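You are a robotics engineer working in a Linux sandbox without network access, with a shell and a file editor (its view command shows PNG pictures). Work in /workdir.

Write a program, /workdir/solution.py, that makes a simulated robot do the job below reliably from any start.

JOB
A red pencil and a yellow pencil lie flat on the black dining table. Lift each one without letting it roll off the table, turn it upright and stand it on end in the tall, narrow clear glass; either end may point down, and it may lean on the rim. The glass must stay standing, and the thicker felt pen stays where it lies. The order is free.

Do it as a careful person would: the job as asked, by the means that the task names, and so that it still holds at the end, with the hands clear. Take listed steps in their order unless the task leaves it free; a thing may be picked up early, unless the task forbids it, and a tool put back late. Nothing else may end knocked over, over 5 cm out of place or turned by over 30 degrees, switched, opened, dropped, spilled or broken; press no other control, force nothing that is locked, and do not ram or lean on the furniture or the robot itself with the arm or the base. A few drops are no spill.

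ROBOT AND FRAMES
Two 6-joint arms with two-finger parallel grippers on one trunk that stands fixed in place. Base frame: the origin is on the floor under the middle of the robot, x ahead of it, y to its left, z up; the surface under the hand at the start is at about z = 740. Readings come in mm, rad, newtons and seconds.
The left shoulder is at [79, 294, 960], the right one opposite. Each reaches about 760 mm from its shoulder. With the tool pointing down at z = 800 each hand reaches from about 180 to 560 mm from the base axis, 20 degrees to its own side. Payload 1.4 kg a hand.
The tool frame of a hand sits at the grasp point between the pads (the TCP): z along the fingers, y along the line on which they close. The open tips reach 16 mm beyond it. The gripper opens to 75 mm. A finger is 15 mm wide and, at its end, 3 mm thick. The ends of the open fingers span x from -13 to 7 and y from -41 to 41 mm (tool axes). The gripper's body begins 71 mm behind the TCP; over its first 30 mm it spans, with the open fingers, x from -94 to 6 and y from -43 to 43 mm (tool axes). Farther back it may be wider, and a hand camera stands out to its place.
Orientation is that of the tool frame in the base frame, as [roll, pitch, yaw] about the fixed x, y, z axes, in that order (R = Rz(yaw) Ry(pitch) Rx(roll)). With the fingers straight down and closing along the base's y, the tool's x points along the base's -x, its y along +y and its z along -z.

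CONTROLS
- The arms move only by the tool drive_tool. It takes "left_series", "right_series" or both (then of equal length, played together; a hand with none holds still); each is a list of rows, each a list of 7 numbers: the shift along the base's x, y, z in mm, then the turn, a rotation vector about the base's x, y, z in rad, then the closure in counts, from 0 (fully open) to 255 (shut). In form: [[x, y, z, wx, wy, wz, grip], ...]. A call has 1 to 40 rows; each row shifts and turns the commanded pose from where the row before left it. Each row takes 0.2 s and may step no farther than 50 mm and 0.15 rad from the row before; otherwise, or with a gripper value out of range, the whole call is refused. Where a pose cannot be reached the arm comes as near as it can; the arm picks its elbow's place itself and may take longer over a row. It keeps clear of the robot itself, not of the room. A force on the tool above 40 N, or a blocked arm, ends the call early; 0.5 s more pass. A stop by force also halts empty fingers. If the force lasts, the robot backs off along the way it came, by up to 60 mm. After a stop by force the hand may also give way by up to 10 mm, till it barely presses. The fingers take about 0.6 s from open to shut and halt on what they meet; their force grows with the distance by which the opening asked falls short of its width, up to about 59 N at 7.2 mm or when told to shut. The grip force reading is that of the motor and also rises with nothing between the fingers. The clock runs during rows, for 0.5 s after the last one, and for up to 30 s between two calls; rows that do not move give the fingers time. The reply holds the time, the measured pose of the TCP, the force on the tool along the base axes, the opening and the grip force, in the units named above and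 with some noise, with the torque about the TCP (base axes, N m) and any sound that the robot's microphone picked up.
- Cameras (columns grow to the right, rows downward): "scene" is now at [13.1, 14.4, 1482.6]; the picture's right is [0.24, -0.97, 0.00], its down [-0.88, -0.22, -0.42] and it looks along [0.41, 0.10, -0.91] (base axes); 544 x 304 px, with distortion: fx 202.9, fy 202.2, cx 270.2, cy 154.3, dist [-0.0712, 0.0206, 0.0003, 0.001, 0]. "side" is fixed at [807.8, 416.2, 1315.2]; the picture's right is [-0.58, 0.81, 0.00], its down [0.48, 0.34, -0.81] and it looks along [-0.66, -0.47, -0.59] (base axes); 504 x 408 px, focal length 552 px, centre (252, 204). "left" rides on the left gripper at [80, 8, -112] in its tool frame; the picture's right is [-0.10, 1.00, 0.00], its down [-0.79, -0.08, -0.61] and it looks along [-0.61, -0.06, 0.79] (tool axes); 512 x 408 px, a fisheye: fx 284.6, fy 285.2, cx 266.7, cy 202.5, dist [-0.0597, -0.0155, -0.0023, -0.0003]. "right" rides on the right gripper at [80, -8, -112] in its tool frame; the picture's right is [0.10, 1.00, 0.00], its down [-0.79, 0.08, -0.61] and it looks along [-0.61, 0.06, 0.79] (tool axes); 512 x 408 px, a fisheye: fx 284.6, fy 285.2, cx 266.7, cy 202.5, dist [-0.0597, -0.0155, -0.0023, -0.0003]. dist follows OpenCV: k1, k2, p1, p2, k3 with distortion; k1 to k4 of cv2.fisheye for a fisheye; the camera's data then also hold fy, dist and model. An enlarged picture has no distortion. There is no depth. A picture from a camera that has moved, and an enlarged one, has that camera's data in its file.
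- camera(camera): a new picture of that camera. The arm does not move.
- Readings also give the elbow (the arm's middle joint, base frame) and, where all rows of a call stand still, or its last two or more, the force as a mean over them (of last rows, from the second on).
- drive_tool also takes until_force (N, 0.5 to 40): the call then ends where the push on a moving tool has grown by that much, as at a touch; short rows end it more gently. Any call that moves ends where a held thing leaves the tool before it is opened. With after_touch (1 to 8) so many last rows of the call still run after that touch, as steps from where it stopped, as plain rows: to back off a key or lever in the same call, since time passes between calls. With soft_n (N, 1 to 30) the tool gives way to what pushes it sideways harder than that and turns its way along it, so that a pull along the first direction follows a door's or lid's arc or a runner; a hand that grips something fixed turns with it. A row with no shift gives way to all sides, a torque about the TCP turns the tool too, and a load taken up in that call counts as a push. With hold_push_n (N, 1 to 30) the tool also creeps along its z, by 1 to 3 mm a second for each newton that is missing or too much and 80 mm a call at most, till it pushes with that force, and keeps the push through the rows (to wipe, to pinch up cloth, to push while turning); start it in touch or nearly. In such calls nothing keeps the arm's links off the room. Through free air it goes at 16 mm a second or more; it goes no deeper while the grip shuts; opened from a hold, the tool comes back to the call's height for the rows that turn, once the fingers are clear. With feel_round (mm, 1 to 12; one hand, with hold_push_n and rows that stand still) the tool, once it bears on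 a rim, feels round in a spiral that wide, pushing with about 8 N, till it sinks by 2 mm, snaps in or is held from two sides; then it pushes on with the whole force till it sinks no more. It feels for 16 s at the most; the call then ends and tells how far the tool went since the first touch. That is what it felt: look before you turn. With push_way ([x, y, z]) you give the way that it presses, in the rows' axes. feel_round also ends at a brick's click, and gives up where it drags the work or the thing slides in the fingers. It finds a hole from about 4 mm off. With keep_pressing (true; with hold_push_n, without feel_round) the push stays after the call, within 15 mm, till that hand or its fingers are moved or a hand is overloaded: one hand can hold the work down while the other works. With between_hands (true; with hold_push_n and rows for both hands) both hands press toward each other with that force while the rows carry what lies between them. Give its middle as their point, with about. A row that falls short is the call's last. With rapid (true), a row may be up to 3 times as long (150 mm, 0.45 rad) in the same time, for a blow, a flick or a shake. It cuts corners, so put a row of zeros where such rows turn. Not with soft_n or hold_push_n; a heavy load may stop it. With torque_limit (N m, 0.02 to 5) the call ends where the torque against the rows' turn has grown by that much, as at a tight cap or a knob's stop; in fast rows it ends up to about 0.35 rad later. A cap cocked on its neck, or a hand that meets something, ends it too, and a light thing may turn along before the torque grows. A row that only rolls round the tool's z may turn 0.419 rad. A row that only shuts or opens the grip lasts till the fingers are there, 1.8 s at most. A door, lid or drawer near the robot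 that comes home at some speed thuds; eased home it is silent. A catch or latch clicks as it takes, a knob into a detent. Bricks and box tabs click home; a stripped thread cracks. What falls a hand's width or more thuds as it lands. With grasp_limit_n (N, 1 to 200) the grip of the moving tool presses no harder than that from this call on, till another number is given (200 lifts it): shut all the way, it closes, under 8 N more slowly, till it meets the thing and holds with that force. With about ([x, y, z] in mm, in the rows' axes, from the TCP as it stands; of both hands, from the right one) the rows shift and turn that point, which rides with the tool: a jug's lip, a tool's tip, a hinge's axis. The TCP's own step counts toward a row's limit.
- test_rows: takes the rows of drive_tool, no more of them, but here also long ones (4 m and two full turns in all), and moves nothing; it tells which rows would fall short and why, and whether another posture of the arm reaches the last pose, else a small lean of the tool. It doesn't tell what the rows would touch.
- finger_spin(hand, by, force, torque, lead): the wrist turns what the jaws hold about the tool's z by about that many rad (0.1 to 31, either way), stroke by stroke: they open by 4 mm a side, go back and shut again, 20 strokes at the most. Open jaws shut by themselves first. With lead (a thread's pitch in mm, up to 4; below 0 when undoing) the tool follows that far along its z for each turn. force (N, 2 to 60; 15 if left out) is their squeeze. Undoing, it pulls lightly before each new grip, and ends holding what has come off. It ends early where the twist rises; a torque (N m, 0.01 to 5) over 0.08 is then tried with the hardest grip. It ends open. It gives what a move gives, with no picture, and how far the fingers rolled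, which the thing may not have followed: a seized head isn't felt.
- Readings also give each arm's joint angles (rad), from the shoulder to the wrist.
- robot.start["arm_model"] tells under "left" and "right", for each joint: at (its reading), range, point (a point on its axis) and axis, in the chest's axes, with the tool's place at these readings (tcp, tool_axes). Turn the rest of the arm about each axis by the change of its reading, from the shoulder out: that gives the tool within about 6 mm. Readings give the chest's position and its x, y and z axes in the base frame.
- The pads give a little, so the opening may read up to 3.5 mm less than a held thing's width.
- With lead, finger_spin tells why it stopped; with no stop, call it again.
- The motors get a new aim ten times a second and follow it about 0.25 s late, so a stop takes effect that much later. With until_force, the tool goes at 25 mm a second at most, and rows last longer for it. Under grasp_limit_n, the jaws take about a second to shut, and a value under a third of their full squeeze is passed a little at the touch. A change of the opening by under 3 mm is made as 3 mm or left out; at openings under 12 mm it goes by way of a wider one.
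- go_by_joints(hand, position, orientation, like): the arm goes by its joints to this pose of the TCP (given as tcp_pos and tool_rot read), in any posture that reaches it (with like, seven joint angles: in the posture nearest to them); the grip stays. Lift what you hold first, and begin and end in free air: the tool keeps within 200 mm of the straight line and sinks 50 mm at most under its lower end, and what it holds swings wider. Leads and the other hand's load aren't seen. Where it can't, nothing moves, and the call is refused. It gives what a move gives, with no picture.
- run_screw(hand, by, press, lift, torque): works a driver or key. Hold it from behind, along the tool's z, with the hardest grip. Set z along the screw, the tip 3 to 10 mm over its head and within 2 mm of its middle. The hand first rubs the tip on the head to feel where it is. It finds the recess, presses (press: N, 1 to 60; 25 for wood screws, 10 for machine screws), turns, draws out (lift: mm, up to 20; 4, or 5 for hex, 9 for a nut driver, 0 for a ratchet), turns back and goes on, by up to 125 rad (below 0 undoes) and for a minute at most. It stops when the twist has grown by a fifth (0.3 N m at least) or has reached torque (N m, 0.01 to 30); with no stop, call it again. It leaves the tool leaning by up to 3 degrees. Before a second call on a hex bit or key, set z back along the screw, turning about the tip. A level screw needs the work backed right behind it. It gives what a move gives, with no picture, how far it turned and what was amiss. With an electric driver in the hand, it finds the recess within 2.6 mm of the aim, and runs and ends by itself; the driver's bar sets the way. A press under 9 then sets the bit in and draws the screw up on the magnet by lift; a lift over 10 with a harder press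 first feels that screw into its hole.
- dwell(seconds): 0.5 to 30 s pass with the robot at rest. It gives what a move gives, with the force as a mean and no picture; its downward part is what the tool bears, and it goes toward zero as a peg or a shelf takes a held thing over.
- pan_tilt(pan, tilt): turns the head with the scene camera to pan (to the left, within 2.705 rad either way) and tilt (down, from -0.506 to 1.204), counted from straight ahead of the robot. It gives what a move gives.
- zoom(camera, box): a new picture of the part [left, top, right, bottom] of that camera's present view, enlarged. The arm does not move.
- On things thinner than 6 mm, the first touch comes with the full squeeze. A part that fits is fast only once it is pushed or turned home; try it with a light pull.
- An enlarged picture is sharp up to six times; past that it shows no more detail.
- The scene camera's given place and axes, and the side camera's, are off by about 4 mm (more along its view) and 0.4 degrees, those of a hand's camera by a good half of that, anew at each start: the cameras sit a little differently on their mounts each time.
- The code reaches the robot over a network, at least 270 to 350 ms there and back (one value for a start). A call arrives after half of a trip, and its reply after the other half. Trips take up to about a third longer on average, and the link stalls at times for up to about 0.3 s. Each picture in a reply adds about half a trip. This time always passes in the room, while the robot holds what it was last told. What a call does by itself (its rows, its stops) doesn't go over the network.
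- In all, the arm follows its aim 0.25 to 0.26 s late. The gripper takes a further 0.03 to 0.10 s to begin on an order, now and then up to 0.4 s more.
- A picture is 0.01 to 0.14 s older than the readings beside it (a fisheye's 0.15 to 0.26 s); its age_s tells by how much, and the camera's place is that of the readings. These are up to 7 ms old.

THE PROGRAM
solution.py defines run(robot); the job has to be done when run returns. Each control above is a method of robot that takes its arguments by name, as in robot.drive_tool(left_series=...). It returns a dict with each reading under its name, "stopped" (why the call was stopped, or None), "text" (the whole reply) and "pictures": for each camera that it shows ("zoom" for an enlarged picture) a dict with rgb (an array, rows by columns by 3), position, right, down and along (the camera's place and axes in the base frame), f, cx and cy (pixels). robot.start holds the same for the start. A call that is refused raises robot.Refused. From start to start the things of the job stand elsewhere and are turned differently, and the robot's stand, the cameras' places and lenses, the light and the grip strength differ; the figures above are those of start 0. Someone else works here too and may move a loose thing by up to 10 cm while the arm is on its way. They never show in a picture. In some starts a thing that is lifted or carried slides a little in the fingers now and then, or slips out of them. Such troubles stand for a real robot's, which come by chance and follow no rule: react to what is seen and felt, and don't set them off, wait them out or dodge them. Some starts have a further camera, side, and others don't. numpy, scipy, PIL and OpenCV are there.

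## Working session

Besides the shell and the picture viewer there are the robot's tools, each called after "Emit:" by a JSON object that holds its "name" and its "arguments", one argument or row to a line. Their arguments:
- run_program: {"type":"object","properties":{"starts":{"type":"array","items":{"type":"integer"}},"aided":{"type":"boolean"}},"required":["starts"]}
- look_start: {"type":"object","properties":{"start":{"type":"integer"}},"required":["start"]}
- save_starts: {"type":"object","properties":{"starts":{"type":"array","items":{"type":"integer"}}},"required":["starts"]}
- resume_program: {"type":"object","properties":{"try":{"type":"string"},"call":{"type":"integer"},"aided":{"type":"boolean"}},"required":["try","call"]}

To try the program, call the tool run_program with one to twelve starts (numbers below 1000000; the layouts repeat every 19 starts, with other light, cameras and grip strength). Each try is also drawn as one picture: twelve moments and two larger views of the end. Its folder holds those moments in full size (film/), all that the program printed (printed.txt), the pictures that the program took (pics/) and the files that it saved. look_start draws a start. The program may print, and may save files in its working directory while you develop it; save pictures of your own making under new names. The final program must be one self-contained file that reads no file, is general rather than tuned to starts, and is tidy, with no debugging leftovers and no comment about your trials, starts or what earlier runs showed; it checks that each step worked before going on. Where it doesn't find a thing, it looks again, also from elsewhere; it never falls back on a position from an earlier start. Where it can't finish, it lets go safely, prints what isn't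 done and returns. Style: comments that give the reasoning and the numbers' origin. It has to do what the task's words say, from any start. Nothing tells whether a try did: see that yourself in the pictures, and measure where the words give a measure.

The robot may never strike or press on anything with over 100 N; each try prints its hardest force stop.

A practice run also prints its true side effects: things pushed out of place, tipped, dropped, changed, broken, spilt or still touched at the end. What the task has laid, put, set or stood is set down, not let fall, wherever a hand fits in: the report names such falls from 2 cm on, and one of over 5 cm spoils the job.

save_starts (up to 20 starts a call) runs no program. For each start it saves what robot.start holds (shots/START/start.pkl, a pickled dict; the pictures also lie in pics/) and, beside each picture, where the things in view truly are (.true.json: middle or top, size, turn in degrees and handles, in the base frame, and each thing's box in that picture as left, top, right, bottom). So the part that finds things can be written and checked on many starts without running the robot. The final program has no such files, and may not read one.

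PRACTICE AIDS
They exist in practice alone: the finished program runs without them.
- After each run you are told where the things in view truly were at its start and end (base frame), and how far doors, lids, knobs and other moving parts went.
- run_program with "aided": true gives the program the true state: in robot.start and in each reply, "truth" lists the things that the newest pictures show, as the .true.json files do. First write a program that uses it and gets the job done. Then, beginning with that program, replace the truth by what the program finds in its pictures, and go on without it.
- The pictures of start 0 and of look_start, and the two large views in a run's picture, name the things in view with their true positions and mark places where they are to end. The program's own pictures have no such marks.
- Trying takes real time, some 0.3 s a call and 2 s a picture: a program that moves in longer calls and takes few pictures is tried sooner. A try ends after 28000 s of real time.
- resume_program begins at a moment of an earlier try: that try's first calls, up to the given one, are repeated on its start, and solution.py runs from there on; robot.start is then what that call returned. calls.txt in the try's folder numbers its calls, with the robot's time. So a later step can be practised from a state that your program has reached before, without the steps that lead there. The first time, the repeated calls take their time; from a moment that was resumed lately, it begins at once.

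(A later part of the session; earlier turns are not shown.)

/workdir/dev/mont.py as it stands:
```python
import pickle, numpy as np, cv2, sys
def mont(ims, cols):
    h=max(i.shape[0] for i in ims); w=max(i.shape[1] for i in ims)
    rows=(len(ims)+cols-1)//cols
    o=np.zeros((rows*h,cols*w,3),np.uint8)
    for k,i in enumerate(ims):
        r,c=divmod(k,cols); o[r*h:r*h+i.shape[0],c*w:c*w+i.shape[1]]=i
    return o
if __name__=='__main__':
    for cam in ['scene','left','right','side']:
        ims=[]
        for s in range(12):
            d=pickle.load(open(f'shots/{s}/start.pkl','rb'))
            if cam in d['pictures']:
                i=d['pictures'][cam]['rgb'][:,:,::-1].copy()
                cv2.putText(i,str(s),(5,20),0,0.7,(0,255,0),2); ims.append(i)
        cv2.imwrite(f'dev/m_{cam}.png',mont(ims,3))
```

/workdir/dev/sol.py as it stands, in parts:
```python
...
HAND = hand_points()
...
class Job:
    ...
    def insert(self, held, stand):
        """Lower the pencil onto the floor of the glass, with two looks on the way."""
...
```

Emit:
{"name": "run_program", "arguments": {
  "starts": [125,126,127,128],
  "aided": true
}}

```text
start 125: the program ran to its end; ended at 240 s after 150 calls; force stops 0; side effects: none; picture: runs/009_start125/film.png
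truly, at the start (base frame, mm): coloured pencil middle [420.0, 165.0, 744.0], turned -90.0 degrees; tall glass top [486.0, 18.0, 749.0], turned -89.0 degrees; coloured pencil middle [420.0, -175.0, 744.0], turned -90.0 degrees; tall glass middle [486.0, 18.0, 810.0], turned -89.0 degrees; felt pen middle [590.0, -155.0, 746.0], turned -90.0 degrees
truly, at the end (base frame, mm): coloured pencil middle [490.0, 7.0, 827.0], turned 124.0 degrees; tall glass top [486.0, 18.0, 749.0], turned -89.0 degrees; coloured pencil middle [502.0, 23.0, 829.0], turned 19.0 degrees; tall glass middle [486.0, 18.0, 810.0], turned -89.0 degrees; felt pen middle [590.0, -155.0, 746.0], turned -90.0 degrees
yellow pencil: it is no longer where it was
Both pencils stand in the glass.

start 126: the program ran to its end; ended at 424 s after 286 calls; force stops 1, the hardest at 40 N; side effects: none; picture: runs/009_start126/film.png
truly, at the start (base frame, mm): coloured pencil middle [420.0, 215.0, 744.0], turned -90.0 degrees; tall glass top [567.0, 72.0, 749.0], turned -90.0 degrees; coloured pencil middle [420.0, -125.0, 744.0], turned -90.0 degrees; tall glass middle [567.0, 72.0, 810.0], turned -90.0 degrees; felt pen middle [590.0, -105.0, 746.0], turned -90.0 degrees
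truly, at the end (base frame, mm): coloured pencil middle [584.0, 67.0, 829.0], turned 167.0 degrees; tall glass top [567.0, 72.0, 749.0], turned -89.0 degrees; coloured pencil middle [435.0, -126.0, 744.0], turned -78.0 degrees; felt pen middle [590.0, -105.0, 746.0], turned -90.0 degrees; tall glass middle [567.0, 72.0, 810.0], turned -89.0 degrees; dining chair middle [610.0, -220.0, 402.0], turned 180.0 degrees
yellow pencil: no hand gets at it with room to spare
yellow pencil: it does not go down into the glass
yellow pencil: stopped in row 5 (right hand): the held thing left the tool; the commanded pose is now the measured one
yellow pencil: it does not go down into the glass
Cannot go on: stopped in row 1 (right hand): the force on the tool passed its limit at 40 N (the readings are from after the stop); the commanded pose is now the measured one.
Not done: the yellow pencil is not seen standing in the glass.

start 127: the program ran to its end; ended at 212 s after 129 calls; force stops 0; side effects: none; picture: runs/009_start127/film.png
truly, at the start (base frame, mm): coloured pencil middle [420.0, 165.0, 744.0], turned -90.0 degrees; tall glass top [562.0, 19.0, 749.0], turned -176.0 degrees; coloured pencil middle [420.0, -175.0, 744.0], turned -90.0 degrees; felt pen middle [590.0, -155.0, 746.0], turned -90.0 degrees; tall glass middle [562.0, 19.0, 810.0], turned -176.0 degrees; backpack middle [550.0, 389.0, 622.0]
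truly, at the end (base frame, mm): coloured pencil middle [564.0, 7.0, 827.0], turned 118.0 degrees; tall glass top [562.0, 19.0, 749.0], turned -176.0 degrees; coloured pencil middle [577.0, 28.0, 829.0], turned 34.0 degrees; felt pen middle [590.0, -155.0, 746.0], turned -90.0 degrees; tall glass middle [562.0, 19.0, 810.0], turned -176.0 degrees
Both pencils stand in the glass.

start 128: the program ran to its end; ended at 237 s after 164 calls; force stops 0; side effects: none; picture: runs/009_start128/film.png
truly, at the start (base frame, mm): coloured pencil middle [420.0, 165.0, 744.0], turned -90.0 degrees; tall glass top [432.0, 21.0, 749.0], turned -177.0 degrees; coloured pencil middle [420.0, -175.0, 744.0], turned -90.0 degrees; tall glass middle [432.0, 21.0, 810.0], turned -177.0 degrees; felt pen middle [590.0, -155.0, 746.0], turned -90.0 degrees
truly, at the end (base frame, mm): coloured pencil middle [455.0, 204.0, 744.0], turned -81.0 degrees; tall glass top [432.0, 21.0, 749.0], turned -177.0 degrees; coloured pencil middle [448.0, 28.0, 829.0], turned 33.0 degrees; tall glass middle [432.0, 21.0, 810.0], turned -177.0 degrees; backpack middle [550.0, 389.0, 622.0]; felt pen middle [590.0, -155.0, 746.0], turned -90.0 degrees
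red pencil: it is no longer where it was
red pencil: the fingers have missed it
red pencil: the fingers have missed it
red pencil: no hand gets at it with room to spare
Not done: the red pencil is not seen standing in the glass.
```

```bash
cd /workdir; cat > dev/tr.py <<'E'
import sys,pickle,numpy as np
from scipy.spatial.transform import Rotation as Rot
np.set_printoptions(precision=1,suppress=True,linewidth=220)
import glob
d=glob.glob('/workdir/runs/'+sys.argv[1])[-1]
log=pickle.load(open(d+'/log.pkl','rb'))
a,b=(int(sys.argv[2]),int(sys.argv[3])) if len(sys.argv)>3 else (0,len(log))
aim={h:np.array(log[0][2][h+'_tcp_pos']) for h in('left','right')}
for i,(n,kw,r,st) in enumerate(log):
    st='.'.join(x for x in st if x not in('do','<listcomp>','look','look_twice','drive','hand_view','_run'))
    o=''
    if 'refused' in r: o='REFUSED '+r['refused'][:200]
    elif n=='drive_tool':
        h='left' if 'left_series' in kw else 'right'; rows=np.array(kw[h+'_series']); aim[h]=aim[h]+rows[:,:3].sum(0)
        p=np.array(r[h+'_tcp_pos'])
        o=f"{h[0]} n{len(rows)} g{rows[-1,6]:.0f} p{p} lag{p-aim[h]} w{r[h+'_gripper_width']} F{np.array(r[h+'_wrist_force'])} {(r['stopped'] or '')[:70]}"
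        if r['stopped']: aim[h]=p
    elif n=='test_rows': o=r['text'][:int(sys.argv[4]) if len(sys.argv)>4 else 130].replace('\n',' ')
    elif n=='pan_tilt':
        if 'v' not in sys.argv: continue
        o=str(kw)
    elif n in('zoom','camera'):
        o=' '.join(f"{np.array(t['centre']).astype(int)}y{t['yaw']:.0f}t{t['tilt']}" for t in r.get('truth',[]) if t['name']=='coloured pencil')
    if a<=i<b: print(i,n[:4],st,o)
E
python dev/tr.py '009_start128' 75 170
```

```text
75 driv pick l n21 g170 p[428.4 237.2 832.4] lag[4.3 1.8 5.4] w25.2 F[ 0.6 -0.2  2.4] 
76 came pick.sight_lying [420 165 744]y-90t0 [448  28 829]y33t82
77 driv pick.steer l n6 g170 p[418.  235.2 784. ] lag[3.3 1.9 4.4] w25.2 F[-0.2  0.   1.1] 
78 came pick.sight_lying [464 206 744]y-90t0 [448  28 829]y33t82
79 driv lay_back l n2 g170 p[417.9 235.2 783.9] lag[3.2 1.9 4.3] w25.2 F[-0.7  1.5  1.2] 
80 driv park l n8 g170 p[414.2 234.6 991.7] lag[-0.5  1.3 -8.3] w25.2 F[-0.7  0.  -2.3] 
81 driv park l n14 g170 p[301.2 300.  999.2] lag[ 1.2  0.  -0.8] w25.2 F[ 4.9 -0.2  1.5] 
83 zoom take_stock.look_at_glass [464 206 744]y-90t0 [448  28 829]y33t82
85 zoom take_stock.look_at_glass [464 206 744]y-90t0 [448  28 829]y33t82
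87 zoom take_stock.overviews [464 206 744]y-90t0 [448  28 829]y33t82
88 zoom take_stock.on_table [464 206 744]y-90t0 [448  28 829]y33t82
89 test choose_grasp.reaches every row is in reach
90 driv pick l n21 g170 p[469.5 276.3 830.6] lag[ 0.6 -0.4  3.6] w25.2 F[ 0.7 -1.   0.8] 
91 came pick.sight_lying [464 206 744]y-90t0 [448  28 829]y33t82
92 driv pick.steer l n5 g170 p[465.6 279.  787.1] lag[3.8 0.2 5.7] w25.2 F[0.2 0.3 1.9] 
93 came pick.sight_lying [464 206 744]y-90t0 [448  28 829]y33t82
94 driv pick.touch_table.steer l n3 g170 p[459.1 277.1 768. ] lag[2.7 0.4 4.6] w25.2 F[ 0.1 -0.3  2.1] 
95 driv pick.touch_table l n2 g170 p[458.4 277.  765.7] lag[2.  0.3 5.3] w25.2 F[-2.5 -0.2  3.4] 
96 driv pick.touch_table l n2 g170 p[458.8 277.2 764.5] lag[2.4 0.5 7.1] w25.2 F[-1.8 -0.3  3.4] 
97 driv pick.touch_table l n2 g170 p[459.3 277.4 763.3] lag[2.9 0.7 8.9] w25.2 F[-2.7  0.4  4.3] 
98 came pick.sight_lying [464 206 744]y-90t0 [448  28 829]y33t82
99 driv pick l n4 g170 p[453.5 275.9 809. ] lag[-2.9 -0.8 -5.4] w25.2 F[-0.2 -0.4 -2.3] 
100 driv pick.steer l n4 g170 p[464.6 275.3 795.4] lag[3.  2.4 5. ] w25.2 F[-0.8  0.9  1.4] 
101 came pick.sight_lying [464 206 744]y-90t0 [448  28 829]y33t82
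102 driv pick.touch_table.steer l n4 g170 p[459.7 274.4 769.7] lag[2.1 2.1 5.7] w25.2 F[-3.1 -0.3  2.4] 
103 driv pick.touch_table l n2 g170 p[459.6 273.8 766.7] lag[2.  1.5 5.7] w25.2 F[-3.   0.4  2.9] 
104 driv pick.touch_table l n2 g170 p[460.2 273.5 765.6] lag[2.6 1.2 7.6] w25.2 F[-2.  -0.2  4.1] 
105 driv pick.touch_table l n2 g170 p[460.3 273.7 763.2] lag[2.7 1.4 8.2] w25.2 F[-3.6 -0.8  5.1] 
106 driv pick.touch_table l n2 g170 p[460.7 273.7 762.1] lag[ 3.1  1.4 10.1] w25.2 F[-1.4 -0.3  4.4] 
107 came pick.sight_lying [464 206 744]y-90t0 [448  28 829]y33t82
108 driv pick l n5 g255 p[464.7 273.2 762.1] lag[ 7.1  0.9 10.1] w0.0 F[-2.5 -0.3  3.8] 
109 driv lay_back l n2 g170 p[462.6 273.3 763.9] lag[ 5.   1.  11.9] w24.8 F[-1.7  0.1  1.3] 
110 driv park l n9 g170 p[462.2 272.9 995.9] lag[ 4.6  0.6 -4.1] w25.0 F[-7.5 -0.5 -4.1] 
111 driv park l n14 g170 p[300.6 300.5 998.7] lag[ 0.6  0.5 -1.3] w25.0 F[ 3.1 -0.6  1.3] 
113 zoom take_stock.look_at_glass [464 205 744]y-90t0 [448  28 829]y33t82
115 zoom take_stock.look_at_glass [464 205 744]y-90t0 [448  28 829]y33t82
117 zoom take_stock.overviews [464 205 744]y-90t0 [448  28 829]y33t82
118 zoom take_stock.on_table [464 205 744]y-90t0 [448  28 829]y33t82
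119 test choose_grasp.reaches every row is in reach
120 driv pick l n21 g170 p[472.3 277.9 832.4] lag[3.5 1.7 5.4] w25.0 F[ 1.3 -0.9  1.3] 
121 came pick.sight_lying [464 205 744]y-90t0 [448  28 829]y33t82
122 driv pick.steer l n6 g170 p[463.8 277.2 785.9] lag[4.3 0.5 6.3] w25.0 F[ 0.5 -0.7  1.5] 
123 came pick.sight_lying [464 205 744]y-90t0 [448  28 829]y33t82
124 driv pick.touch_table.steer l n3 g170 p[460.9 276.8 769.6] lag[4.7 1.  6.8] w25.0 F[ 0.8 -0.6  1.6] 
125 driv pick.touch_table l n2 g170 p[460.6 277.3 766.4] lag[4.4 1.5 6.6] w25.0 F[0.7 0.7 2.2] 
126 driv pick.touch_table l n2 g170 p[460.5 277.3 765.5] lag[4.3 1.5 8.7] w25.0 F[-0.7 -0.8  2.9] 
127 driv pick.touch_table l n2 g170 p[460.6 277.1 763.8] lag[ 4.4  1.3 10. ] w25.0 F[-0.9 -0.3  4.3] 
128 driv pick.touch_table l n2 g170 p[460.3 277.1 761.8] lag[ 4.1  1.3 11. ] w24.8 F[-2.4 -1.1  6. ] 
129 came pick.sight_lying [464 205 744]y-90t0 [448  28 829]y33t82
130 driv pick l n4 g170 p[453.3 275.6 804.8] lag[-2.9 -0.2 -6. ] w25.0 F[-0.5  0.1 -1.4] 
131 driv pick.steer l n3 g170 p[466.  275.4 797.5] lag[4.  3.  6.5] w25.0 F[-0.4  1.2  2.5] 
132 came pick.sight_lying [464 205 744]y-90t0 [448  28 829]y33t82
133 driv pick.touch_table.steer l n4 g170 p[458.9 274.  766.9] lag[1.9 2.4 4.4] w25.0 F[-0.2  0.5  1.7] 
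134 driv pick.touch_table l n2 g170 p[458.9 274.2 766. ] lag[1.9 2.6 6.5] w25.0 F[-1.9  0.5  2.5] 
135 driv pick.touch_table l n2 g170 p[459.1 274.4 763.9] lag[2.1 2.8 7.4] w25.0 F[-2.  -0.4  3.6] 
136 driv pick.touch_table l n2 g170 p[460.1 274.4 763.1] lag[3.1 2.8 9.6] w24.8 F[-1.1 -0.2  4.7] 
137 came pick.sight_lying [464 205 744]y-90t0 [448  28 829]y33t82
138 driv pick l n4 g170 p[453.7 273.  808.2] lag[-3.3  1.4 -5.3] w25.0 F[ 2.3  1.6 -1.9] 
139 driv pick.steer l n3 g170 p[464.9 269.8 796.6] lag[2.8 1.2 6.3] w25.0 F[0.3 1.5 1.8] 
140 came pick.sight_lying [464 205 744]y-90t0 [448  28 829]y33t82
141 driv pick.touch_table.steer l n4 g170 p[458.6 271.9 766.7] lag[ 0.6 -1.3  3.9] w25.0 F[-2.  -0.9  0.9] 
142 driv pick.touch_table l n2 g170 p[459.5 272.  765.3] lag[ 1.5 -1.2  5.5] w25.0 F[ 0.1 -0.7  1.9] 
143 driv pick.touch_table l n2 g170 p[459.5 271.8 763.7] lag[ 1.5 -1.4  6.9] w25.0 F[-1.5 -0.6  2.6] 
144 driv pick.touch_table l n2 g170 p[459.6 272.1 762.7] lag[ 1.6 -1.1  8.9] w25.0 F[-2.7 -0.7  3.6] 
145 came pick.sight_lying [464 205 744]y-90t0 [448  28 829]y33t82
146 driv pick l n5 g255 p[462.9 271.1 761.4] lag[ 4.9 -2.1  7.6] w0.0 F[-3.  -1.1  3.3] 
147 driv lay_back l n2 g170 p[460.8 270.8 761.2] lag[ 2.8 -2.4  7.4] w24.8 F[ 2.4 -1.   3. ] 
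148 driv park l n9 g170 p[461.8 272.1 994.9] lag[ 3.8 -1.1 -5.1] w25.0 F[8.8 1.4 2.7] 
149 driv park l n14 g170 p[457.6 273.3 995.2] lag[157.6 -26.7  -4.8] w25.0 F[5.2 0.4 1.6] 
151 zoom take_stock.look_at_glass [455 204 744]y-81t0 [448  28 829]y33t82
153 zoom take_stock.look_at_glass [455 204 744]y-81t0 [448  28 829]y33t82
155 zoom take_stock.overviews [455 204 744]y-81t0 [448  28 829]y33t82
156 zoom take_stock.on_table [455 204 744]y-81t0 [448  28 829]y33t82
157 test choose_grasp.reaches left hand would fall short: row 1, 2, 3, 4, 5, 6, 7, 8 (row 1: joint 6 at its end (1 is at the shoulder); short by 93.0 mm and 1.0
158 test choose_grasp.reaches left hand would fall short: row 1, 2, 3, 4, 5, 6, 7, 13, 14, 15 (row 1: joint 6 at its end (1 is at the shoulder); short by 93.0 m
159 test choose_grasp.reaches left hand would fall short: row 1, 2, 3, 4, 5, 6, 7, 8 (row 1: joint 6 at its end (1 is at the shoulder); short by 93.0 mm and 1.0
160 test choose_grasp.reaches left hand would fall short: row 1, 2, 3, 4, 5, 6, 7, 13, 14, 15 (row 1: joint 6 at its end (1 is at the shoulder); short by 93.0 m
161 test choose_grasp.reaches right hand would fall short: row 1, 2, 3, 4, 5, 6, 7, 8, 9 (row 1: joint 4 at its end (1 is at the shoulder); short by 434.0 mm an
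162 test choose_grasp.reaches left hand would fall short: row 1, 2, 3, 4, 5, 6, 7, 8 (row 1: joint 6 at its end (1 is at the shoulder); short by 93.0 mm and 1.0
163 test choose_grasp.reaches left hand would fall short: row 1, 2, 3, 4, 5, 6, 7, 8, 13, 14, 15 (row 1: joint 6 at its end (1 is at the shoulder); short by 93.
164 test choose_grasp.reaches right hand would fall short: row 1, 2, 3, 4, 5, 6, 7, 8, 9 (row 1: joint 4 at its end (1 is at the shoulder); short by 434.0 mm an
```

```bash
cd /workdir; cat > dev/show.py <<'E'
import sys,pickle,cv2,glob,numpy as np
sys.path.insert(0,'dev')
from mont import mont
d=glob.glob('/workdir/runs/'+sys.argv[1])[-1]
log=pickle.load(open(d+'/log.pkl','rb'))
cols=int(sys.argv[3]) if len(sys.argv)>3 else 3
ims=[]
for i in eval(sys.argv[2]):
    if i>=len(log): break
    e=log[i]
    for c,p in e[2].get('pictures',{}).items():
        im=p['rgb'][:,:,::-1].copy(); cv2.putText(im,f'{i} {c} {e[3][1:3]}',(5,15),0,0.5,(0,255,0),1); ims.append(im)
cv2.imwrite('dev/t.png',mont(ims,cols))
E
python dev/show.py 009_start128 "[98,107,129,137,145,101]" 3
python - <<'E'
import pickle
log=pickle.load(open('/workdir/runs/009_start128/log.pkl','rb'))
for i in (75,77,81,90,106,110,111,120,147,148,149): print(i,log[i][2]['left_joint angles'],log[i][2]['left_tool_rot'])
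print(log[149][2]['text']); print(log[149][1]); print(log[157][2]['text']); print(log[0][2]['arm_model']['left']['range'])
E
```

```text
75 [-0.058, 0.524, 0.0, 1.84, 0.78, 1.318, 1.51] [-3.128, -0.253, -1.576]
77 [-0.058, 0.616, 0.0, 1.925, 0.616, 1.309, 1.503] [-3.14, -0.262, -1.578]
81 [-0.007, 0.058, 0.0, 1.693, 1.4, 1.562, 0.002] [-3.133, -0.009, -3.133]
90 [-0.147, 0.686, 0.0, 1.574, 0.908, 1.321, 1.408] [-3.126, -0.251, -1.585]
106 [-0.148, 0.813, 0.0, 1.665, 0.707, 1.307, 1.398] [3.141, -0.267, -1.59]
110 [-0.147, 0.559, 0.0, 1.114, 1.506, 1.307, 1.398] [-3.135, -0.267, -1.592]
111 [-0.007, 0.054, 0.0, 1.696, 1.398, 1.564, 0.007] [-3.135, -0.005, -3.128]
120 [-0.15, 0.691, 0.0, 1.557, 0.918, 1.321, 1.41] [-3.126, -0.251, -1.581]
147 [-0.145, 0.822, 0.0, 1.662, 0.709, 1.297, 1.401] [3.138, -0.277, -1.588]
148 [-0.145, 0.559, 0.0, 1.119, 1.506, 1.306, 1.407] [-3.14, -0.268, -1.585]
149 [-0.145, 0.553, 0.0, 1.124, 1.508, 1.312, 1.351] [-3.127, -0.262, -1.641]
t: 225.1
left_tcp_pos: [457.6, 273.3, 995.2]
left_tool_rot: [-3.127, -0.262, -1.641]
left_wrist_force: [5.2, 0.4, 1.6]
left_moment: [-0.02, -0.16, 0.01]
left_gripper_width: 25.0
left_finger_force: 0.2
left_joint angles: [-0.145, 0.553, 0.0, 1.124, 1.508, 1.312, 1.351]
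left_elbow: [217.0, 322.8, 1184.9]
left hand out of reach, approached as far as the arm can: row 1 (row 1: joint 4 at its end (1 is at the shoulder); short by 5.0 mm and 0.052 rad)
right_tcp_pos: [301.2, -298.6, 1000.6]
right_tool_rot: [3.138, 0.005, -3.135]
right_wrist_force: [-0.8, 0.8, -0.8]
right_moment: [0.02, -0.03, -0.01]
right_gripper_width: 22.4
right_finger_force: 0.1
right_joint angles: [0.003, 0.047, 0.0, 1.695, 1.395, 1.567, -0.002]
right_elbow: [92.0, -300.0, 1223.9]
left joints allow a turn about the tool's z of: [0.0, -0.698]
chest position: [0.0, 0.1, 959.8]
chest axes: [[1.0, 0.0, 0.0], [0.0, 1.0, 0.0], [0.0, 0.0, 1.0]]
head pan, tilt: [-0.002, 0.998]
{'left_series': [[-11.284830226700235, 1.9172425934728616, 0.0, 0.013771186522734421, -0.015890634974477118, -0.11034018348069542, 170], [-11.284830226700235, 1.9172425934728616, 0.0, 0.013771186522734421, -0.015890634974477118, -0.11034018348069542, 170], [-11.284830226700235, 1.9172425934728616, 0.0, 0.013771186522734421, -0.015890634974477118, -0.11034018348069542, 170], [-11.284830226700235, 1.9172425934728616, 0.0, 0.013771186522734421, -0.015890634974477118, -0.11034018348069542, 170], [-11.284830226700235, 1.9172425934728616, 0.0, 0.013771186522734421, -0.015890634974477118, -0.11034018348069542, 170], [-11.284830226700235, 1.9172425934728616, 0.0, 0.013771186522734421, -0.015890634974477118, -0.11034018348069542, 170], [-11.284830226700235, 1.9172425934728616, 0.0, 0.013771186522734421, -0.015890634974477118, -0.11034018348069542, 170], [-11.284830226700235, 1.9172425934728616, 0.0, 0.013771186522734421, -0.015890634974477118, -0.11034018348069542, 170], [-11.284830226700235, 1.9172425934728616, 0.0, 0.013771186522734421, -0.015890634974477118, -0.11034018348069542, 170], [-11.284830226700235, 1.9172425934728616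, 0.0, 0.013771186522734421, -0.015890634974477118, -0.11034018348069542, 170], [-11.284830226700235, 1.9172425934728616, 0.0, 0.013771186522734421, -0.015890634974477118, -0.11034018348069542, 170], [-11.284830226700235, 1.9172425934728616, 0.0, 0.013771186522734421, -0.015890634974477118, -0.11034018348069542, 170], [-11.284830226700235, 1.9172425934728616, 0.0, 0.013771186522734421, -0.015890634974477118, -0.11034018348069542, 170], [-11.284830226700235, 1.9172425934728616, 0.0, 0.013771186522734421, -0.015890634974477118, -0.11034018348069542, 170]]}
left hand would fall short: row 1, 2, 3, 4, 5, 6, 7, 8 (row 1: joint 6 at its end (1 is at the shoulder); short by 93.0 mm and 1.065 rad; another posture of the arm reaches the last pose)
[[-2.58309, 3.01942], [-1.53589, 2.05949], [0.0, 0.0], [0.03491, 3.05433], [-1.53589, 1.53589], [0.03491, 3.10669], [-2.05949, 2.05949]]
```

View /workdir/dev/t.png

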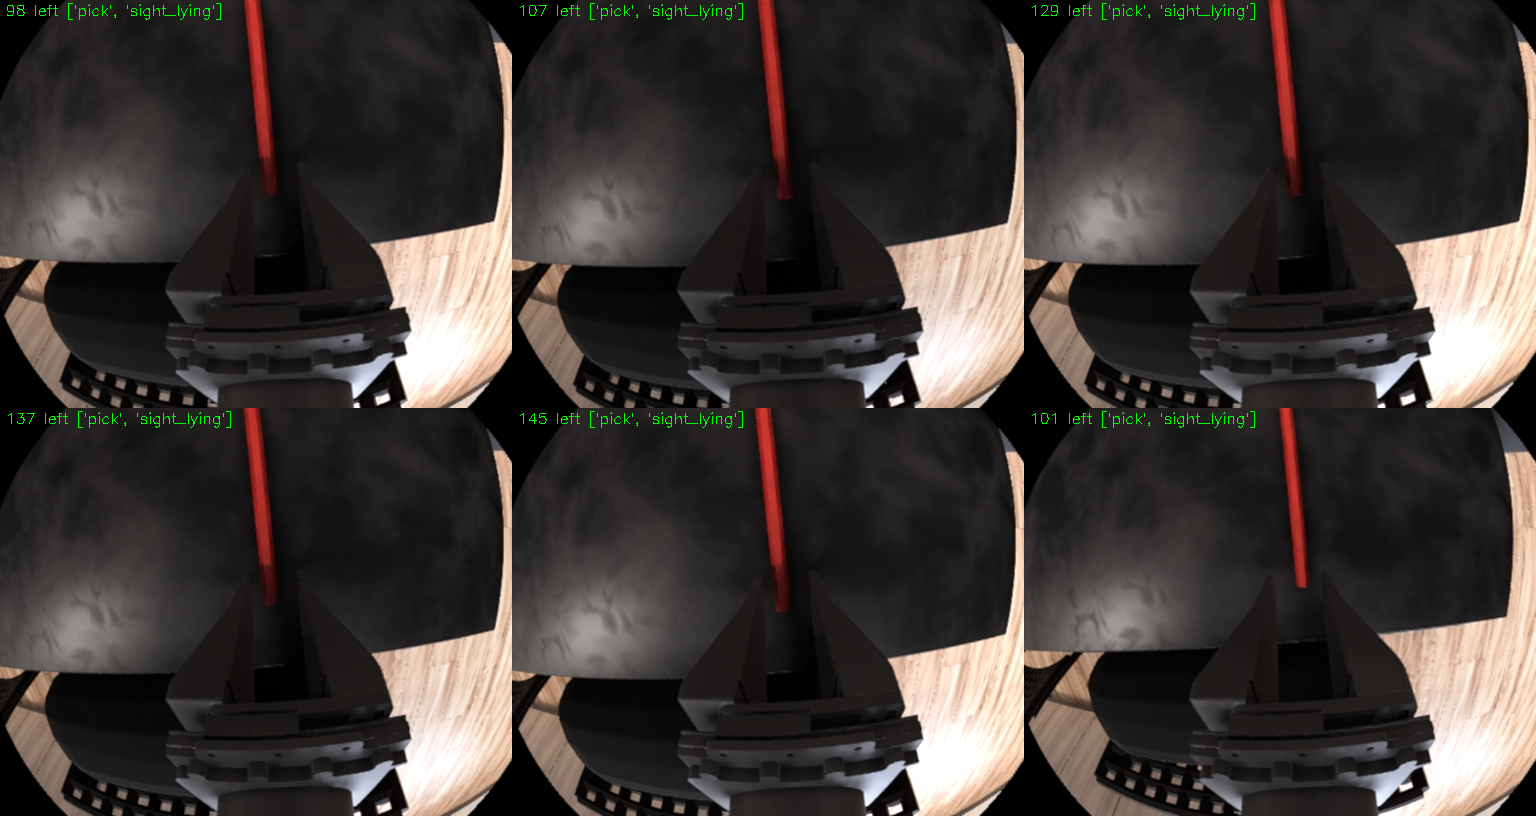

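```bash
cd /workdir; python - <<'E'
import pickle,numpy as np,sys
sys.path.insert(0,'dev')
from sol import *
np.set_printoptions(precision=1,suppress=True)
log=pickle.load(open('/workdir/runs/009_start128/log.pkl','rb'))
print([t for t in log[0][2]['truth']])
print([t for t in log[107][2]['truth'] if 'pencil' not in t['name']])
r=log[106][2]; R=Rotation.from_euler('xyz',r['left_tool_rot']).as_matrix(); P=r['left_tcp_pos']+HAND@R.T
for y0 in range(280,420,10):
    m=(P[:,1]>y0)&(P[:,1]<y0+10)
    if m.any(): print(y0,P[m,2].min().round(1))
E
python dev/show.py 009_start128 "[87,88,117]" 3
```

```text
[{'name': 'coloured pencil', 'centre': [420.0, 165.0, 744.0], 'size': [160.0, 8.0, 7.0], 'yaw': -90.0, 'tilt': 0, 'foot_top_z': [740.0, 747.0]}, {'name': 'tall glass', 'top': [432.0, 21.0, 749.0], 'size': [32.0, 32.0], 'yaw': -177.0}, {'name': 'coloured pencil', 'centre': [420.0, -175.0, 744.0], 'size': [160.0, 8.0, 7.0], 'yaw': -90.0, 'tilt': 0, 'foot_top_z': [740.0, 747.0]}, {'name': 'tall glass', 'centre': [432.0, 21.0, 810.0], 'size': [64.0, 62.0, 140.0], 'yaw': -177.0, 'tilt': 0, 'foot_top_z': [740.0, 881.0]}, {'name': 'felt pen', 'centre': [590.0, -155.0, 746.0], 'size': [135.0, 12.0, 11.0], 'yaw': -90.0, 'tilt': 0, 'foot_top_z': [740.0, 751.0]}]
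[{'name': 'tall glass', 'top': [432.0, 21.0, 749.0], 'size': [32.0, 32.0], 'yaw': -177.0}, {'name': 'backpack', 'centre': [550.0, 389.0, 621.0], 'corners': [[670.0, 339.0, 572.0], [670.0, 441.0, 540.0], [430.0, 441.0, 507.0], [432.0, 337.0, 732.0]], 'top_z': 786.0}, {'name': 'tall glass', 'centre': [432.0, 21.0, 810.0], 'size': [64.0, 62.0, 140.0], 'yaw': -177.0, 'tilt': 0, 'foot_top_z': [740.0, 881.0]}, {'name': 'dining chair', 'centre': [550.0, 310.0, 402.0], 'size': [424.0, 484.0, 797.0], 'yaw': 0.0, 'tilt': 0, 'foot_top_z': [4.0, 801.0]}, {'name': 'felt pen', 'centre': [590.0, -155.0, 746.0], 'size': [135.0, 12.0, 11.0], 'yaw': -90.0, 'tilt': 0, 'foot_top_z': [740.0, 751.0]}]
280 749.9
290 754.8
300 759.7
310 764.5
320 774.2
330 778.2
340 775.4
350 775.4
360 778.8
370 775.9
380 796.1
390 834.7
400 906.1
410 940.7
```

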